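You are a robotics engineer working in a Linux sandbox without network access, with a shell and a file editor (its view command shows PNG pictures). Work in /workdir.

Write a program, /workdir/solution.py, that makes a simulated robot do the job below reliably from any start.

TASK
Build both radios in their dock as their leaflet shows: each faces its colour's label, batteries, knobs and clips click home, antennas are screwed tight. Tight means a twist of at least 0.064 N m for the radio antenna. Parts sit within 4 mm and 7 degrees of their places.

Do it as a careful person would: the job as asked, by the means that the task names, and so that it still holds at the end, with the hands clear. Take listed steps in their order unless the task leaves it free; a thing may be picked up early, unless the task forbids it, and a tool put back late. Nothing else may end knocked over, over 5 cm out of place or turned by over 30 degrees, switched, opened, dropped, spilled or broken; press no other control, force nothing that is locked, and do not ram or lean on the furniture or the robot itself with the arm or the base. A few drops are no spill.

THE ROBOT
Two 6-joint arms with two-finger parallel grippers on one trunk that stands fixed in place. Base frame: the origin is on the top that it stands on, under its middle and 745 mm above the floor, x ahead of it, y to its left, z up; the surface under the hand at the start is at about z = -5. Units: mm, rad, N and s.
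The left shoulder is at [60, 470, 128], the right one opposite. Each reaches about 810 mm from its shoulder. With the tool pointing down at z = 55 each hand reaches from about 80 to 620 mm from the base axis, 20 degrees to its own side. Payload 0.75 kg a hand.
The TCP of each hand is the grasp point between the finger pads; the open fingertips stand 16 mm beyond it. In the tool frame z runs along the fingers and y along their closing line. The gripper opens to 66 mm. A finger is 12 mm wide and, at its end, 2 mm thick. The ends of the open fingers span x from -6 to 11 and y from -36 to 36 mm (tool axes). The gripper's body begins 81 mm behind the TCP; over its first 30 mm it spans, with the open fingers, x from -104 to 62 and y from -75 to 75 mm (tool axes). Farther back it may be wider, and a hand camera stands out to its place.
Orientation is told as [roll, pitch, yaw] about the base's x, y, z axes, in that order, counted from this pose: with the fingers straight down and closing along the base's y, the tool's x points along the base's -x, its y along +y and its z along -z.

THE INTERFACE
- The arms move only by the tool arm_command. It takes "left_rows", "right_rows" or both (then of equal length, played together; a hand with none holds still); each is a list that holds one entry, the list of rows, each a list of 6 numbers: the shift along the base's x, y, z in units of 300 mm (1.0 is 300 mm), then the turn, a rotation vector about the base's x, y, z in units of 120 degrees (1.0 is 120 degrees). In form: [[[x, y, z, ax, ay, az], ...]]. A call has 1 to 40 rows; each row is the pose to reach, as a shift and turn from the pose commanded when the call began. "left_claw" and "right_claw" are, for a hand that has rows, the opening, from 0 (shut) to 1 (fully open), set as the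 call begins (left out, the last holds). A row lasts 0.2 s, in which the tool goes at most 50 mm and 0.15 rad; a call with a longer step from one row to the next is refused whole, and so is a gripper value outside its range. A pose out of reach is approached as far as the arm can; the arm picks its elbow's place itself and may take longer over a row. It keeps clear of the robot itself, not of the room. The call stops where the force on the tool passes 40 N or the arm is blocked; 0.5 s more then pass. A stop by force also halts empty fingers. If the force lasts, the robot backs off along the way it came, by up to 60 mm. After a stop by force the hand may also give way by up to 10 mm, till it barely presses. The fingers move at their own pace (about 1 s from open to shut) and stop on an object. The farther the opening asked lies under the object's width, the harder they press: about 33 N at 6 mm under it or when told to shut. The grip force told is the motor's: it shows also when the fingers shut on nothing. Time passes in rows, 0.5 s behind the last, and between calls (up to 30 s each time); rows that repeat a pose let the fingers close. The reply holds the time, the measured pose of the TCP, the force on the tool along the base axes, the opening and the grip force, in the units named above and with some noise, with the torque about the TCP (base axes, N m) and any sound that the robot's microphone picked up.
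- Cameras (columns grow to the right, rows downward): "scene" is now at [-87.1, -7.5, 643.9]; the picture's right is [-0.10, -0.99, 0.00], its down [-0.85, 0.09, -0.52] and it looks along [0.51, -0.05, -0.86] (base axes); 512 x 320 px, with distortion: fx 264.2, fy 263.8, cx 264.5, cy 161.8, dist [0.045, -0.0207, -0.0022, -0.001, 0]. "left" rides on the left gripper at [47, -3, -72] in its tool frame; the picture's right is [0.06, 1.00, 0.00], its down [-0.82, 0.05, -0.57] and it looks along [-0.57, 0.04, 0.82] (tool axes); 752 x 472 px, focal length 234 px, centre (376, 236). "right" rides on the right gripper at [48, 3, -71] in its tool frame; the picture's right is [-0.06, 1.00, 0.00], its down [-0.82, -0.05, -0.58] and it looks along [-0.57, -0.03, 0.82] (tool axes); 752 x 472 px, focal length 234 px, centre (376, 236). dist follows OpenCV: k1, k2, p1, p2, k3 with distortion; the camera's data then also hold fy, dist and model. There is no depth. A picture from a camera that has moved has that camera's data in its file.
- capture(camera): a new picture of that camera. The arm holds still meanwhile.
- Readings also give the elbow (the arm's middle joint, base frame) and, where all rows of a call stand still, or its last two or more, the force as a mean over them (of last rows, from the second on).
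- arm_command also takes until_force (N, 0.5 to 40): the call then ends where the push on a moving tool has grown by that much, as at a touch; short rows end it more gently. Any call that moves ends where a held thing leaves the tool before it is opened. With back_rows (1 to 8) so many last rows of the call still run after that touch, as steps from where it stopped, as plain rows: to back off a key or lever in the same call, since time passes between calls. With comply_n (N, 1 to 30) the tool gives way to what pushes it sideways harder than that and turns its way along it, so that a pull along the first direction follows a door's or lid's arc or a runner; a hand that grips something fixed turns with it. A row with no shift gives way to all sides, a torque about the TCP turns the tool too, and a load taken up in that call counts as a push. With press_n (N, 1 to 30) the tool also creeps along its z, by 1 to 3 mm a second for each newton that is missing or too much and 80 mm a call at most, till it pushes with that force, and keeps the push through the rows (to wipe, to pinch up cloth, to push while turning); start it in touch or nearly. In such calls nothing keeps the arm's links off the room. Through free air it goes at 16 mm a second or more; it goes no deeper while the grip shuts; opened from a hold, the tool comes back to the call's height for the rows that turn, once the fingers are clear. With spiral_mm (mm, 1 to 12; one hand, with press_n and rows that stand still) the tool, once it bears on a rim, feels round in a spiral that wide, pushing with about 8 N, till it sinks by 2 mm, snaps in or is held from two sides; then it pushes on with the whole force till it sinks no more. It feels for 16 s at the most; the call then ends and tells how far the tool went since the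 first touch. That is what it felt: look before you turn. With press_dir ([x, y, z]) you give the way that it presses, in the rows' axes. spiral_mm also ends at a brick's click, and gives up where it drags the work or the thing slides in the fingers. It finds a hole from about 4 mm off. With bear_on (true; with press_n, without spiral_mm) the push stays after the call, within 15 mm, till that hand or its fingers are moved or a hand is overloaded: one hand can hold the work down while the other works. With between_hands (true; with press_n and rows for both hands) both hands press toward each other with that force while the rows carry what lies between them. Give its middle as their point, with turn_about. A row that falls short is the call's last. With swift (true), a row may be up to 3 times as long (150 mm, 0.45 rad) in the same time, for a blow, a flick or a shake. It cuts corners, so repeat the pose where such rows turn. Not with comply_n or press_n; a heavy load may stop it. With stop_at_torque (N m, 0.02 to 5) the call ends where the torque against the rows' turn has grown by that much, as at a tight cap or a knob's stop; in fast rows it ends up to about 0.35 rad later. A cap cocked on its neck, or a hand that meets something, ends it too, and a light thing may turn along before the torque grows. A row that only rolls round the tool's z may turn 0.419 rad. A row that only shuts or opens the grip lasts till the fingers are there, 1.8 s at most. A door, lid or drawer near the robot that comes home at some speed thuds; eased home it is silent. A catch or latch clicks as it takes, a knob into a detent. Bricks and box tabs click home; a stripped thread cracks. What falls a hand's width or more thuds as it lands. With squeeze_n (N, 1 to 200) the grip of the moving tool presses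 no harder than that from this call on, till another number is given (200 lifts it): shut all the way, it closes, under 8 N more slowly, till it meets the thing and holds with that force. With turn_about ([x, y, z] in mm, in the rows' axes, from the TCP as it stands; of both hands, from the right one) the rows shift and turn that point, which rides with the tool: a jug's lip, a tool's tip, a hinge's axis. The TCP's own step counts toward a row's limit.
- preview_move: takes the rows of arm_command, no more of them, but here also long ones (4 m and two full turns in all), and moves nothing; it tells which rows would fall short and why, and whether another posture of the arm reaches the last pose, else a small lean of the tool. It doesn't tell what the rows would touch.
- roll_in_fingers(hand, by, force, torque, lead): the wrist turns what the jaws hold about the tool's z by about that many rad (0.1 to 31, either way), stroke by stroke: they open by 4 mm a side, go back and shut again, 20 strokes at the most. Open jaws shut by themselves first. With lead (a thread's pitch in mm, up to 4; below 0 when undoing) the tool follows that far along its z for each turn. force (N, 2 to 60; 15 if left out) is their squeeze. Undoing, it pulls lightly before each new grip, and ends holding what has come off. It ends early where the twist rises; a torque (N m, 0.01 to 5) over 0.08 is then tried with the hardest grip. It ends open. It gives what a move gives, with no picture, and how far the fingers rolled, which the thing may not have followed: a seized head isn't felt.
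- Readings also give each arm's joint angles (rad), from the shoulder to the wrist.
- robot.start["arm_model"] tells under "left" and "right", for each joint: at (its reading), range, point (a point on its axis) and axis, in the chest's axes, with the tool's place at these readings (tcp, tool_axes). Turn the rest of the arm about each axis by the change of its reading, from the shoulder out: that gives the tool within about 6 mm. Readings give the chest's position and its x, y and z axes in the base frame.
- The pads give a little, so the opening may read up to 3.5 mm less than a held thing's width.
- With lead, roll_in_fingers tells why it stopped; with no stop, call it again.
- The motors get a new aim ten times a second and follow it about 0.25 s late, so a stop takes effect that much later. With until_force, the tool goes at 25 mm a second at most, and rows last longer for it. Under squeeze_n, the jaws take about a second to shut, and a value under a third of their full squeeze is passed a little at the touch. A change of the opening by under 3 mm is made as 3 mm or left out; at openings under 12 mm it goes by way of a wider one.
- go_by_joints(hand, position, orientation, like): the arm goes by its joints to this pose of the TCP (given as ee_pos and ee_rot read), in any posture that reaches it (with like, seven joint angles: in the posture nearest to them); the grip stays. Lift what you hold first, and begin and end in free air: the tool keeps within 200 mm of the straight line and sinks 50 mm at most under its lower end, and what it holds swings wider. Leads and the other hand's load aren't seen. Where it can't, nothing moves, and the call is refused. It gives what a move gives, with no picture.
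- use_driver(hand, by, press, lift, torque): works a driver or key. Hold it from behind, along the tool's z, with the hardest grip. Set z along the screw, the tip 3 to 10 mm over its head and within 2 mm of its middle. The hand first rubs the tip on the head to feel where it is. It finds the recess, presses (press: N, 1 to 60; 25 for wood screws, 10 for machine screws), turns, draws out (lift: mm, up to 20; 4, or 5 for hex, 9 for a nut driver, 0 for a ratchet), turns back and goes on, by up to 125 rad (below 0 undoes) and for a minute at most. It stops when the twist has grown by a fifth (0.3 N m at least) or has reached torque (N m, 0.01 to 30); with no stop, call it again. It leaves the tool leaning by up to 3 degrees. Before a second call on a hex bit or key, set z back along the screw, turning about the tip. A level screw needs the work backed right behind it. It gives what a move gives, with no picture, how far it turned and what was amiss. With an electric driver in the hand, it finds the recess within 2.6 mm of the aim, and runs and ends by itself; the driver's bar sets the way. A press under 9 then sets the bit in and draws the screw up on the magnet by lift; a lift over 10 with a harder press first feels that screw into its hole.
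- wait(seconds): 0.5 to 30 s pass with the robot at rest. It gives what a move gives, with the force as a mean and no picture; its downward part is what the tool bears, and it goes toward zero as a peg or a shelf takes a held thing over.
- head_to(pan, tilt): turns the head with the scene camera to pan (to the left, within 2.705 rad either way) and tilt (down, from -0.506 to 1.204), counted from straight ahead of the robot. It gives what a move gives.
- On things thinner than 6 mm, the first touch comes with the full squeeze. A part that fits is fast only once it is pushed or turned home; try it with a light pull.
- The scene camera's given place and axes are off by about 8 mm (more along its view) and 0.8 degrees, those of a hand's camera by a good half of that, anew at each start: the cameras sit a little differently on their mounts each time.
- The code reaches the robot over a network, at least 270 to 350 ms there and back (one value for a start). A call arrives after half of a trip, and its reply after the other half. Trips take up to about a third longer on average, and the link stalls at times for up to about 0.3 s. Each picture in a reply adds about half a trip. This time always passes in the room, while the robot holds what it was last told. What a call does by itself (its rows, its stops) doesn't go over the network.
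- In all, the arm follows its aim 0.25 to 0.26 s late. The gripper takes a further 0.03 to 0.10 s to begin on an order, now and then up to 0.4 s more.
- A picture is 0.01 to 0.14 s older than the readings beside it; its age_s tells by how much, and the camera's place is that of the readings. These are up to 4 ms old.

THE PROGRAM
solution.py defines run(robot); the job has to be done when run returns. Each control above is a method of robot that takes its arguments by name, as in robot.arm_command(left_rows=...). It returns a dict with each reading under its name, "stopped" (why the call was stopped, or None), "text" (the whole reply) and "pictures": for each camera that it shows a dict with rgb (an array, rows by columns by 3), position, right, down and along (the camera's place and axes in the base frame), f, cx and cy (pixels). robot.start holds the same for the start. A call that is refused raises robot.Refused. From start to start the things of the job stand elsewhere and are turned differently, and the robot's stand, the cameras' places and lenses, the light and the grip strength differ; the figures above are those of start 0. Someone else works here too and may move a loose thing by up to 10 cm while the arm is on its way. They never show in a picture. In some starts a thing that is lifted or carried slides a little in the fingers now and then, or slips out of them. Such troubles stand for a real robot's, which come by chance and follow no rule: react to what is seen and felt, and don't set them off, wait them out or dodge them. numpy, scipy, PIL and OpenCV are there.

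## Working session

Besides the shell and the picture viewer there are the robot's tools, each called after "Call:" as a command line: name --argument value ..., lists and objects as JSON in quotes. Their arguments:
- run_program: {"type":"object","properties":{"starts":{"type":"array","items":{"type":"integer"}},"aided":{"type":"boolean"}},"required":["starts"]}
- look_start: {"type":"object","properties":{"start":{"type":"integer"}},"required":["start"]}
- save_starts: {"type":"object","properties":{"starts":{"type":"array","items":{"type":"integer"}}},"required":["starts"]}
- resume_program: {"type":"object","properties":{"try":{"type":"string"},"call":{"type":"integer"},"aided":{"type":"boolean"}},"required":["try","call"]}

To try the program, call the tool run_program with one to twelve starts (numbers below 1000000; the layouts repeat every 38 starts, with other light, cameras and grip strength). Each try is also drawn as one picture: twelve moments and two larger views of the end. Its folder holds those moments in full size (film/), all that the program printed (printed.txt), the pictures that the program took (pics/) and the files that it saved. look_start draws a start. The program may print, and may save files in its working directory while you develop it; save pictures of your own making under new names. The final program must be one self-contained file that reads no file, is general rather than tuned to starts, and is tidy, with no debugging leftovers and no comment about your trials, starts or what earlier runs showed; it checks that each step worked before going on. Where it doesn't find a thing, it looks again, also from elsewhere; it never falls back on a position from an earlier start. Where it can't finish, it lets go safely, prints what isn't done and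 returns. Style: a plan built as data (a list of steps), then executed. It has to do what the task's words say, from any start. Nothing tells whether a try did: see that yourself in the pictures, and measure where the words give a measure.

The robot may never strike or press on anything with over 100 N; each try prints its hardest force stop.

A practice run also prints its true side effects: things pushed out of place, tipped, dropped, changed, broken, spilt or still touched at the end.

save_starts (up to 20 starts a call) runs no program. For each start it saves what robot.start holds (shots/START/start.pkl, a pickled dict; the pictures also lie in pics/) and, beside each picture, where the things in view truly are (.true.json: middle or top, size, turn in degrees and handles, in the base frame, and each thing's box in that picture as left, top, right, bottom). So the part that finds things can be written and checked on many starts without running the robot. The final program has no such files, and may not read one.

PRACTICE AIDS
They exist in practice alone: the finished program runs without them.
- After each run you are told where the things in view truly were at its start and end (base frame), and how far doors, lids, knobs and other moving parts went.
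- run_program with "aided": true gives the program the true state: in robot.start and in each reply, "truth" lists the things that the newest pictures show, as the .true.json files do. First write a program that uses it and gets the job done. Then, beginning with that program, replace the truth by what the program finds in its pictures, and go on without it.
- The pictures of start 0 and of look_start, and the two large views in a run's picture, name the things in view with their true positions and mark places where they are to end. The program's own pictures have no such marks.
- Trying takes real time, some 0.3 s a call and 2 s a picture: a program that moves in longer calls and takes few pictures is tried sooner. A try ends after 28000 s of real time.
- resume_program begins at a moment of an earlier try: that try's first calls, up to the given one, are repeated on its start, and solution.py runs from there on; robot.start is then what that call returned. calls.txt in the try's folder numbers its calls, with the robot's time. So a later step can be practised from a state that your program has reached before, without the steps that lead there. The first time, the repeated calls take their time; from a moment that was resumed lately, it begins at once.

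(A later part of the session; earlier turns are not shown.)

Call:
run_program --starts '[8746,8747,8748,8749,8750,8751,8752,8753,8754,8755]'

```text
start 8746: the program ran to its end; ended at 1450 s after 679 calls; force stops 0; side effects: none; picture: runs/065_start8746/film.png
truly, at the start (base frame, mm): yellow radio body middle [189.0, 225.0, 60.0], turned -26.0 degrees; blue radio body middle [482.0, -258.0, 11.0], turned 6.0 degrees; battery pack middle [378.0, 359.0, 9.0], turned -38.0 degrees; grey channel knob middle [219.0, 369.0, 8.0], turned 173.0 degrees; red volume knob middle [279.0, 181.0, 9.0], turned -107.0 degrees; belt clip middle [418.0, 126.0, -2.0], turned 139.0 degrees; radio antenna middle [332.0, 367.0, 43.0], turned -85.0 degrees; battery pack middle [441.0, -43.0, 7.0], turned 90.0 degrees; grey channel knob middle [317.0, -338.0, 8.0], turned 162.0 degrees; red volume knob middle [292.0, -151.0, 9.0], turned -35.0 degrees; belt clip middle [239.0, -282.0, 4.0], turned -82.0 degrees; radio antenna middle [398.0, -320.0, 43.0], turned -85.0 degrees; radio leaflet middle [619.0, -205.0, 123.0], turned -87.0 degrees; sauce pump leaflet middle [586.0, 271.0, 123.0], turned -85.0 degrees
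truly, at the end (base frame, mm): yellow radio body middle [291.0, 66.0, 80.0], turned -87.0 degrees; blue radio body middle [299.0, -34.0, 80.0], turned -85.0 degrees; battery pack middle [301.0, 67.0, 86.0], turned -86.0 degrees; grey channel knob middle [282.0, 65.0, 142.0], turned -19.0 degrees; red volume knob middle [283.0, 46.0, 139.0], turned 85.0 degrees; belt clip middle [304.0, 67.0, 104.0], turned -85.0 degrees; radio antenna middle [280.0, 85.0, 173.0], turned 111.0 degrees; battery pack middle [311.0, -33.0, 86.0], turned -85.0 degrees; grey channel knob middle [291.0, -36.0, 142.0], turned -140.0 degrees; red volume knob middle [292.0, -54.0, 139.0], turned -63.0 degrees; belt clip middle [312.0, -33.0, 104.0], turned -85.0 degrees; radio antenna middle [289.0, -16.0, 173.0], turned -40.0 degrees; sauce pump leaflet middle [586.0, 271.0, 123.0], turned -85.0 degrees
An antenna is tight at 0.136 N m.
An antenna is tight at 0.152 N m.
Both radios are built.

start 8747: the program ran to its end; ended at 1583 s after 742 calls; force stops 0; side effects: none; picture: runs/065_start8747/film.png
truly, at the start (base frame, mm): yellow radio body middle [385.0, 282.0, 17.0], turned -76.0 degrees; blue radio body middle [453.0, 40.0, 18.0], turned 126.0 degrees; battery pack middle [162.0, 164.0, 16.0], turned -153.0 degrees; grey channel knob middle [434.0, -86.0, 5.0], turned 31.0 degrees; red volume knob middle [109.0, 171.0, 16.0], turned -122.0 degrees; belt clip middle [98.0, 216.0, 11.0], turned 176.0 degrees; radio antenna middle [243.0, 353.0, 50.0], turned -76.0 degrees; battery pack middle [201.0, -166.0, 16.0], turned -123.0 degrees; grey channel knob middle [251.0, -206.0, 15.0], turned 2.0 degrees; red volume knob middle [450.0, -143.0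, 5.0], turned 106.0 degrees; belt clip middle [278.0, -355.0, 11.0], turned 31.0 degrees; radio antenna middle [416.0, -315.0, 50.0], turned -76.0 degrees; twin radio dock middle [262.0, 1.0, 29.0], turned -76.0 degrees; white parts board middle [271.0, 4.0, 34.0], turned -76.0 degrees; sauce pump leaflet middle [529.0, 309.0, 130.0], turned -72.0 degrees; radio leaflet middle [612.0, -163.0, 130.0], turned -72.0 degrees
truly, at the end (base frame, mm): yellow radio body middle [249.0, 50.0, 87.0], turned -78.0 degrees; blue radio body middle [274.0, -47.0, 87.0], turned -78.0 degrees; battery pack middle [260.0, 53.0, 93.0], turned -78.0 degrees; grey channel knob middle [240.0, 47.0, 149.0], turned 125.0 degrees; red volume knob middle [244.0, 29.0, 146.0], turned -109.0 degrees; belt clip middle [262.0, 53.0, 111.0], turned -79.0 degrees; radio antenna middle [236.0, 67.0, 180.0], turned 146.0 degrees; battery pack middle [284.0, -45.0, 93.0], turned -78.0 degrees; grey channel knob middle [266.0, -50.0, 149.0], turned -97.0 degrees; red volume knob middle [269.0, -68.0, 146.0], turned 134.0 degrees; belt clip middle [287.0, -44.0, 111.0], turned -78.0 degrees; radio antenna middle [261.0, -31.0, 180.0], turned -168.0 degrees; sauce pump leaflet middle [529.0, 309.0, 130.0], turned -72.0 degrees
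Setback: the red knob lies the other way round.
An antenna is tight at 0.105 N m.
An antenna is tight at 0.108 N m.
Both radios are built.

start 8748: the program ran to its end; ended at 1510 s after 655 calls; force stops 0; side effects: none; picture: runs/065_start8748/film.png
truly, at the start (base frame, mm): yellow radio body middle [423.0, -69.0, 60.0], turned -127.0 degrees; blue radio body middle [236.0, -212.0, 60.0], turned -28.0 degrees; battery pack middle [224.0, 309.0, 8.0], turned -124.0 degrees; grey channel knob middle [261.0, 354.0, 8.0], turned -102.0 degrees; red volume knob middle [371.0, 283.0, 9.0], turned -42.0 degrees; belt clip middle [240.0, 176.0, 2.0], turned 98.0 degrees; radio antenna middle [410.0, 360.0, 43.0], turned -93.0 degrees; battery pack middle [304.0, -168.0, 9.0], turned 83.0 degrees; grey channel knob middle [206.0, -140.0, 8.0], turned -112.0 degrees; red volume knob middle [232.0, -278.0, 9.0], turned -17.0 degrees; belt clip middle [422.0, -193.0, -2.0], turned 78.0 degrees; radio antenna middle [371.0, -329.0, 43.0], turned -93.0 degrees; twin radio dock middle [321.0, 20.0, 22.0], turned -93.0 degrees; white parts board middle [331.0, 19.0, 27.0], turned -93.0 degrees; sauce pump leaflet middle [647.0, 227.0, 123.0], turned -93.0 degrees; radio leaflet middle [585.0, -258.0, 123.0], turned -92.0 degrees
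truly, at the end (base frame, mm): yellow radio body middle [323.0, 69.0, 80.0], turned -95.0 degrees; blue radio body middle [317.0, -31.0, 80.0], turned -93.0 degrees; battery pack middle [334.0, 69.0, 86.0], turned -94.0 degrees; grey channel knob middle [314.0, 69.0, 142.0], turned 56.0 degrees; red volume knob middle [313.0, 51.0, 139.0], turned -119.0 degrees; belt clip middle [336.0, 68.0, 104.0], turned -94.0 degrees; radio antenna middle [316.0, 89.0, 173.0], turned -48.0 degrees; battery pack middle [328.0, -32.0, 86.0], turned -93.0 degrees; grey channel knob middle [308.0, -32.0, 142.0], turned -107.0 degrees; red volume knob middle [307.0, -50.0, 139.0], turned 119.0 degrees; belt clip middle [330.0, -32.0, 104.0], turned -93.0 degrees; radio antenna middle [309.0, -12.0, 173.0], turned -30.0 degrees; radio leaflet middle [585.0, -258.0, 123.0], turned -92.0 degrees
Setback: the battery is not where it was.
Setback: the battery is not where it was.
An antenna is tight at 0.153 N m.
An antenna is tight at 0.140 N m.
Both radios are built.

start 8749: the program ran to its end; ended at 1344 s after 614 calls; force stops 0; side effects: none; picture: runs/065_start8749/film.png
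truly, at the start (base frame, mm): yellow radio body middle [246.0, 202.0, 63.0], turned 141.0 degrees; blue radio body middle [301.0, -140.0, 63.0], turned -107.0 degrees; battery pack middle [193.0, 400.0, 11.0], turned 127.0 degrees; grey channel knob middle [356.0, -130.0, 12.0], turned -176.0 degrees; red volume knob middle [391.0, 21.0, 13.0], turned -64.0 degrees; belt clip middle [262.0, 298.0, 8.0], turned 93.0 degrees; radio antenna middle [320.0, 369.0, 47.0], turned -85.0 degrees; battery pack middle [233.0, -269.0, 12.0], turned 151.0 degrees; grey channel knob middle [399.0, -13.0, 12.0], turned 171.0 degrees; red volume knob middle [403.0, -234.0, 13.0], turned -65.0 degrees; belt clip middle [329.0, -293.0, 8.0], turned 20.0 degrees; radio antenna middle [376.0, -319.0, 47.0], turned -85.0 degrees; twin radio dock middle [279.0, 19.0, 25.0], turned -85.0 degrees; white parts board middle [289.0, 20.0, 30.0], turned -85.0 degrees; radio leaflet middle [566.0, -192.0, 127.0], turned -90.0 degrees; sauce pump leaflet middle [573.0, 269.0, 127.0], turned -85.0 degrees
truly, at the end (base frame, mm): yellow radio body middle [274.0, 69.0, 83.0], turned -87.0 degrees; blue radio body middle [282.0, -32.0, 83.0], turned -85.0 degrees; battery pack middle [286.0, 69.0, 89.0], turned -87.0 degrees; grey channel knob middle [273.0, -33.0, 145.0], turned 97.0 degrees; red volume knob middle [266.0, 49.0, 143.0], turned -145.0 degrees; belt clip middle [288.0, 69.0, 108.0], turned -89.0 degrees; radio antenna middle [265.0, 87.0, 177.0], turned -103.0 degrees; battery pack middle [293.0, -31.0, 89.0], turned -85.0 degrees; grey channel knob middle [266.0, 67.0, 145.0], turned -31.0 degrees; red volume knob middle [275.0, -52.0, 143.0], turned 175.0 degrees; belt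 clip middle [295.0, -30.0, 108.0], turned -85.0 degrees; radio antenna middle [271.0, -13.0, 177.0], turned 5.0 degrees; sauce pump leaflet middle [573.0, 269.0, 127.0], turned -85.0 degrees
Setback: the battery has turned in the fingers.
An antenna is tight at 0.142 N m.
An antenna is tight at 0.185 N m.
Both radios are built.

start 8750: the program ran to its end; ended at 1419 s after 653 calls; force stops 0; side effects: none; picture: runs/065_start8750/film.png
truly, at the start (base frame, mm): yellow radio body middle [245.0, 347.0, 63.0], turned -168.0 degrees; blue radio body middle [442.0, 55.0, 63.0], turned 27.0 degrees; battery pack middle [451.0, 237.0, 12.0], turned -86.0 degrees; grey channel knob middle [300.0, 426.0, 11.0], turned -147.0 degrees; red volume knob middle [323.0, 269.0, 12.0], turned 108.0 degrees; belt clip middle [235.0, 282.0, 7.0], turned 9.0 degrees; radio antenna middle [405.0, 385.0, 46.0], turned -93.0 degrees; battery pack middle [294.0, -313.0, 12.0], turned 155.0 degrees; grey channel knob middle [294.0, -105.0, 11.0], turned 155.0 degrees; red volume knob middle [341.0, -354.0, 1.0], turned 176.0 degrees; belt clip middle [205.0, -314.0, 1.0], turned -21.0 degrees; radio antenna middle [366.0, -303.0, 46.0], turned -93.0 degrees; radio leaflet middle [583.0, -240.0, 126.0], turned -89.0 degrees; sauce pump leaflet middle [642.0, 252.0, 126.0], turned -93.0 degrees
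truly, at the end (base frame, mm): yellow radio body middle [318.0, 95.0, 83.0], turned -95.0 degrees; blue radio body middle [312.0, -5.0, 83.0], turned -94.0 degrees; battery pack middle [330.0, 94.0, 89.0], turned -95.0 degrees; grey channel knob middle [309.0, 94.0, 145.0], turned 113.0 degrees; red volume knob middle [308.0, 76.0, 143.0], turned 75.0 degrees; belt clip middle [331.0, 93.0, 107.0], turned -94.0 degrees; radio antenna middle [311.0, 114.0, 177.0], turned -125.0 degrees; battery pack middle [324.0, -6.0, 89.0], turned -94.0 degrees; grey channel knob middle [303.0, -6.0, 145.0], turned 135.0 degrees; red volume knob middle [302.0, -24.0, 143.0], turned -33.0 degrees; belt clip middle [325.0, -6.0, 107.0], turned -94.0 degrees; radio antenna middle [304.0, 14.0, 177.0], turned 55.0 degrees; radio leaflet middle [583.0, -240.0, 126.0], turned -89.0 degrees
An antenna is tight at 0.110 N m.
An antenna is tight at 0.104 N m.
Both radios are built.

start 8751: the program ran to its end; ended at 1345 s after 602 calls; force stops 0; side effects: none; picture: runs/065_start8751/film.png
truly, at the start (base frame, mm): yellow radio body middle [376.0, 114.0, 67.0], turned -153.0 degrees; blue radio body middle [254.0, -285.0, 67.0], turned 0.0 degrees; battery pack middle [447.0, 248.0, 16.0], turned -177.0 degrees; grey channel knob middle [353.0, 262.0, 15.0], turned -153.0 degrees; red volume knob middle [219.0, 162.0, 16.0], turned -74.0 degrees; belt clip middle [329.0, 197.0, 11.0], turned -91.0 degrees; radio antenna middle [395.0, 315.0, 50.0], turned -92.0 degrees; battery pack middle [333.0, -297.0, 16.0], turned 164.0 degrees; grey channel knob middle [236.0, -345.0, 15.0], turned 21.0 degrees; red volume knob middle [213.0, -4.0, 16.0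], turned -114.0 degrees; belt clip middle [428.0, -117.0, 5.0], turned 88.0 degrees; radio antenna middle [375.0, -375.0, 50.0], turned -92.0 degrees; radio leaflet middle [605.0, -326.0, 130.0], turned -89.0 degrees; sauce pump leaflet middle [635.0, 188.0, 130.0], turned -92.0 degrees; twin radio dock middle [315.0, -28.0, 29.0], turned -92.0 degrees; white parts board middle [325.0, -29.0, 34.0], turned -92.0 degrees
truly, at the end (base frame, mm): yellow radio body middle [316.0, 21.0, 87.0], turned -93.0 degrees; blue radio body middle [314.0, -79.0, 87.0], turned -94.0 degrees; battery pack middle [327.0, 21.0, 93.0], turned -93.0 degrees; grey channel knob middle [307.0, 21.0, 149.0], turned 177.0 degrees; red volume knob middle [306.0, 2.0, 146.0], turned -90.0 degrees; belt clip middle [329.0, 21.0, 111.0], turned -93.0 degrees; radio antenna middle [308.0, 41.0, 180.0], turned 116.0 degrees; battery pack middle [324.0, -79.0, 93.0], turned -94.0 degrees; grey channel knob middle [305.0, -79.0, 149.0], turned 88.0 degrees; red volume knob middle [303.0, -98.0, 146.0], turned -37.0 degrees; belt clip middle [327.0, -80.0, 111.0], turned -94.0 degrees; radio antenna middle [306.0, -59.0, 180.0], turned -168.0 degrees; radio leaflet middle [605.0, -326.0, 130.0], turned -89.0 degrees
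An antenna is tight at 0.092 N m.
An antenna is tight at 0.139 N m.
Both radios are built.

start 8752: the program ran to its end; ended at 1514 s after 704 calls; force stops 0; side effects: none; picture: runs/065_start8752/film.png
truly, at the start (base frame, mm): yellow radio body middle [288.0, 179.0, 69.0], turned 95.0 degrees; blue radio body middle [506.0, -74.0, 20.0], turned 127.0 degrees; battery pack middle [431.0, 116.0, 18.0], turned 69.0 degrees; grey channel knob middle [212.0, -153.0, 17.0], turned -61.0 degrees; red volume knob middle [231.0, 54.0, 18.0], turned 3.0 degrees; belt clip middle [417.0, 8.0, 13.0], turned 158.0 degrees; radio antenna middle [421.0, 294.0, 52.0], turned -96.0 degrees; battery pack middle [256.0, -290.0, 18.0], turned -20.0 degrees; grey channel knob middle [285.0, -329.0, 17.0], turned -9.0 degrees; red volume knob middle [232.0, -47.0, 18.0], turned 179.0 degrees; belt clip middle [328.0, -239.0, 13.0], turned -60.0 degrees; radio antenna middle [350.0, -393.0, 52.0], turned -96.0 degrees; twin radio dock middle [316.0, -42.0, 31.0], turned -96.0 degrees; white parts board middle [326.0, -43.0, 36.0], turned -96.0 degrees; radio leaflet middle [584.0, -326.0, 132.0], turned -95.0 degrees; sauce pump leaflet middle [661.0, 157.0, 132.0], turned -94.0 degrees
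truly, at the end (base frame, mm): yellow radio body middle [321.0, 8.0, 89.0], turned -98.0 degrees; blue radio body middle [310.0, -93.0, 89.0], turned -96.0 degrees; battery pack middle [331.0, 6.0, 95.0], turned -98.0 degrees; grey channel knob middle [312.0, 8.0, 151.0], turned -141.0 degrees; red volume knob middle [309.0, -11.0, 148.0], turned 111.0 degrees; belt clip middle [334.0, 6.0, 113.0], turned -98.0 degrees; radio antenna middle [315.0, 28.0, 182.0], turned -53.0 degrees; battery pack middle [320.0, -94.0, 95.0], turned -96.0 degrees; grey channel knob middle [301.0, -93.0, 151.0], turned -70.0 degrees; red volume knob middle [299.0, -111.0, 148.0], turned -109.0 degrees; belt clip middle [323.0, -94.0, 113.0], turned -97.0 degrees; radio antenna middle [303.0, -73.0, 182.0], turned -156.0 degrees; radio leaflet middle [585.0, -326.0, 132.0], turned -95.0 degrees
Setback: the battery is not where it was.
Setback: the right arm was stopped in row 4 (right hand): the held thing left the tool; the commanded pose is now the measured one.
An antenna is tight at 0.153 N m.
An antenna is tight at 0.116 N m.
Both radios are built.

start 8753: the program ran to its end; ended at 1630 s after 711 calls; force stops 0; side effects: none; picture: runs/065_start8753/film.png
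truly, at the start (base frame, mm): yellow radio body middle [301.0, 148.0, 61.0], turned 74.0 degrees; blue radio body middle [234.0, -210.0, 61.0], turned -71.0 degrees; battery pack middle [190.0, 138.0, 10.0], turned 169.0 degrees; grey channel knob middle [314.0, 19.0, 10.0], turned -65.0 degrees; red volume knob middle [289.0, 264.0, 11.0], turned 148.0 degrees; belt clip middle [303.0, 322.0, 2.0], turned -17.0 degrees; radio antenna middle [226.0, 342.0, 45.0], turned -77.0 degrees; battery pack middle [337.0, -28.0, 10.0], turned -8.0 degrees; grey channel knob middle [412.0, -95.0, 3.0], turned 14.0 degrees; red volume knob middle [178.0, -338.0, 0.0], turned 115.0 degrees; belt clip middle [313.0, -274.0, 6.0], turned -38.0 degrees; radio antenna middle [383.0, -330.0, 45.0], turned -77.0 degrees; twin radio dock middle [236.0, -10.0, 23.0], turned -77.0 degrees; white parts board middle [246.0, -7.0, 28.0], turned -77.0 degrees; sauce pump leaflet middle [490.0, 281.0, 125.0], turned -77.0 degrees; radio leaflet middle [581.0, -191.0, 125.0], turned -78.0 degrees
truly, at the end (base frame, mm): yellow radio body middle [225.0, 39.0, 81.0], turned -79.0 degrees; blue radio body middle [247.0, -59.0, 81.0], turned -77.0 degrees; battery pack middle [236.0, 41.0, 88.0], turned -79.0 degrees; grey channel knob middle [216.0, 36.0, 144.0], turned -38.0 degrees; red volume knob middle [220.0, 18.0, 141.0], turned -4.0 degrees; belt clip middle [237.0, 42.0, 106.0], turned -79.0 degrees; radio antenna middle [212.0, 56.0, 175.0], turned 89.0 degrees; battery pack middle [257.0, -57.0, 87.0], turned -77.0 degrees; grey channel knob middle [238.0, -62.0, 144.0], turned -49.0 degrees; red volume knob middle [242.0, -80.0, 141.0], turned -57.0 degrees; belt clip middle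 [259.0, -56.0, 106.0], turned -77.0 degrees; radio antenna middle [233.0, -43.0, 175.0], turned -152.0 degrees; sauce pump leaflet middle [490.0, 281.0, 125.0], turned -77.0 degrees
Setback: the grey knob is not where it was.
Setback: the grey knob lies the other way round.
Setback: the red knob lies the other way round.
An antenna is tight at 0.138 N m.
An antenna is tight at 0.138 N m.
Both radios are built.

start 8754: the program ran to its end; ended at 1366 s after 653 calls; force stops 0; side effects: none; picture: runs/065_start8754/film.png
truly, at the start (base frame, mm): yellow radio body middle [237.0, 472.0, 17.0], turned -163.0 degrees; blue radio body middle [91.0, -333.0, 25.0], turned -90.0 degrees; battery pack middle [185.0, 266.0, 14.0], turned -42.0 degrees; grey channel knob middle [194.0, 148.0, 14.0], turned -178.0 degrees; red volume knob middle [314.0, 170.0, 15.0], turned 127.0 degrees; belt clip middle [332.0, 310.0, 10.0], turned 129.0 degrees; radio antenna middle [377.0, 362.0, 49.0], turned -94.0 degrees; battery pack middle [179.0, -246.0, 15.0], turned -105.0 degrees; grey channel knob middle [164.0, 32.0, 8.0], turned 136.0 degrees; red volume knob middle [376.0, -41.0, 15.0], turned 110.0 degrees; belt clip middle [375.0, 10.0, 10.0], turned 24.0 degrees; radio antenna middle [332.0, -326.0, 49.0], turned -94.0 degrees; radio leaflet middle [564.0, -278.0, 129.0], turned -88.0 degrees; twin radio dock middle [284.0, 22.0, 28.0], turned -94.0 degrees; sauce pump leaflet middle [612.0, 227.0, 129.0], turned -94.0 degrees
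truly, at the end (base frame, mm): yellow radio body middle [287.0, 72.0, 86.0], turned -95.0 degrees; blue radio body middle [280.0, -28.0, 86.0], turned -94.0 degrees; battery pack middle [298.0, 71.0, 92.0], turned -94.0 degrees; grey channel knob middle [278.0, 72.0, 148.0], turned 84.0 degrees; red volume knob middle [276.0, 54.0, 145.0], turned -25.0 degrees; belt clip middle [300.0, 71.0, 110.0], turned -95.0 degrees; radio antenna middle [280.0, 92.0, 179.0], turned 117.0 degrees; battery pack middle [290.0, -29.0, 92.0], turned -94.0 degrees; grey channel knob middle [271.0, -29.0, 148.0], turned 178.0 degrees; red volume knob middle [269.0, -47.0, 145.0], turned 92.0 degrees; belt clip middle [293.0, -29.0, 110.0], turned -94.0 degrees; radio antenna middle [272.0, -9.0, 179.0], turned 71.0 degrees; radio leaflet middle [564.0, -278.0, 129.0], turned -88.0 degrees
An antenna is tight at 0.137 N m.
An antenna is tight at 0.134 N m.
Both radios are built.

start 8755: the program ran to its end; ended at 1598 s after 694 calls; force stops 0; side effects: none; picture: runs/065_start8755/film.png
truly, at the start (base frame, mm): yellow radio body middle [63.0, 181.0, 10.0], turned -30.0 degrees; blue radio body middle [529.0, -308.0, 31.0], turned 103.0 degrees; battery pack middle [369.0, 120.0, 8.0], turned 97.0 degrees; grey channel knob middle [112.0, 172.0, -3.0], turned -174.0 degrees; red volume knob middle [306.0, 214.0, 9.0], turned 14.0 degrees; belt clip middle [363.0, 162.0, -2.0], turned 98.0 degrees; radio antenna middle [277.0, 346.0, 43.0], turned -78.0 degrees; battery pack middle [160.0, -28.0, 6.0], turned 92.0 degrees; grey channel knob middle [200.0, -130.0, 7.0], turned -128.0 degrees; red volume knob middle [381.0, 82.0, 9.0], turned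 -122.0 degrees; belt clip middle [403.0, -141.0, 4.0], turned -126.0 degrees; radio antenna middle [418.0, -330.0, 43.0], turned -78.0 degrees; radio leaflet middle [647.0, -242.0, 123.0], turned -76.0 degrees; sauce pump leaflet middle [540.0, 278.0, 123.0], turned -78.0 degrees
truly, at the end (base frame, mm): yellow radio body middle [269.0, 42.0, 79.0], turned -80.0 degrees; blue radio body middle [288.0, -56.0, 79.0], turned -78.0 degrees; battery pack middle [279.0, 44.0, 85.0], turned -80.0 degrees; grey channel knob middle [260.0, 40.0, 141.0], turned 106.0 degrees; red volume knob middle [263.0, 22.0, 139.0], turned -59.0 degrees; belt clip middle [281.0, 45.0, 104.0], turned -79.0 degrees; radio antenna middle [257.0, 60.0, 173.0], turned -7.0 degrees; battery pack middle [298.0, -54.0, 85.0], turned -79.0 degrees; grey channel knob middle [280.0, -59.0, 141.0], turned -108.0 degrees; red volume knob middle [284.0, -77.0, 139.0], turned 162.0 degrees; belt clip middle [301.0, -54.0, 104.0], turned -79.0 degrees; radio antenna middle [276.0, -40.0, 173.0], turned -153.0 degrees; sauce pump leaflet middle [540.0, 278.0, 123.0], turned -78.0 degrees
Setback: the yellow body is not where it was.
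An antenna is tight at 0.149 N m.
An antenna is tight at 0.133 N m.
Both radios are built.
```

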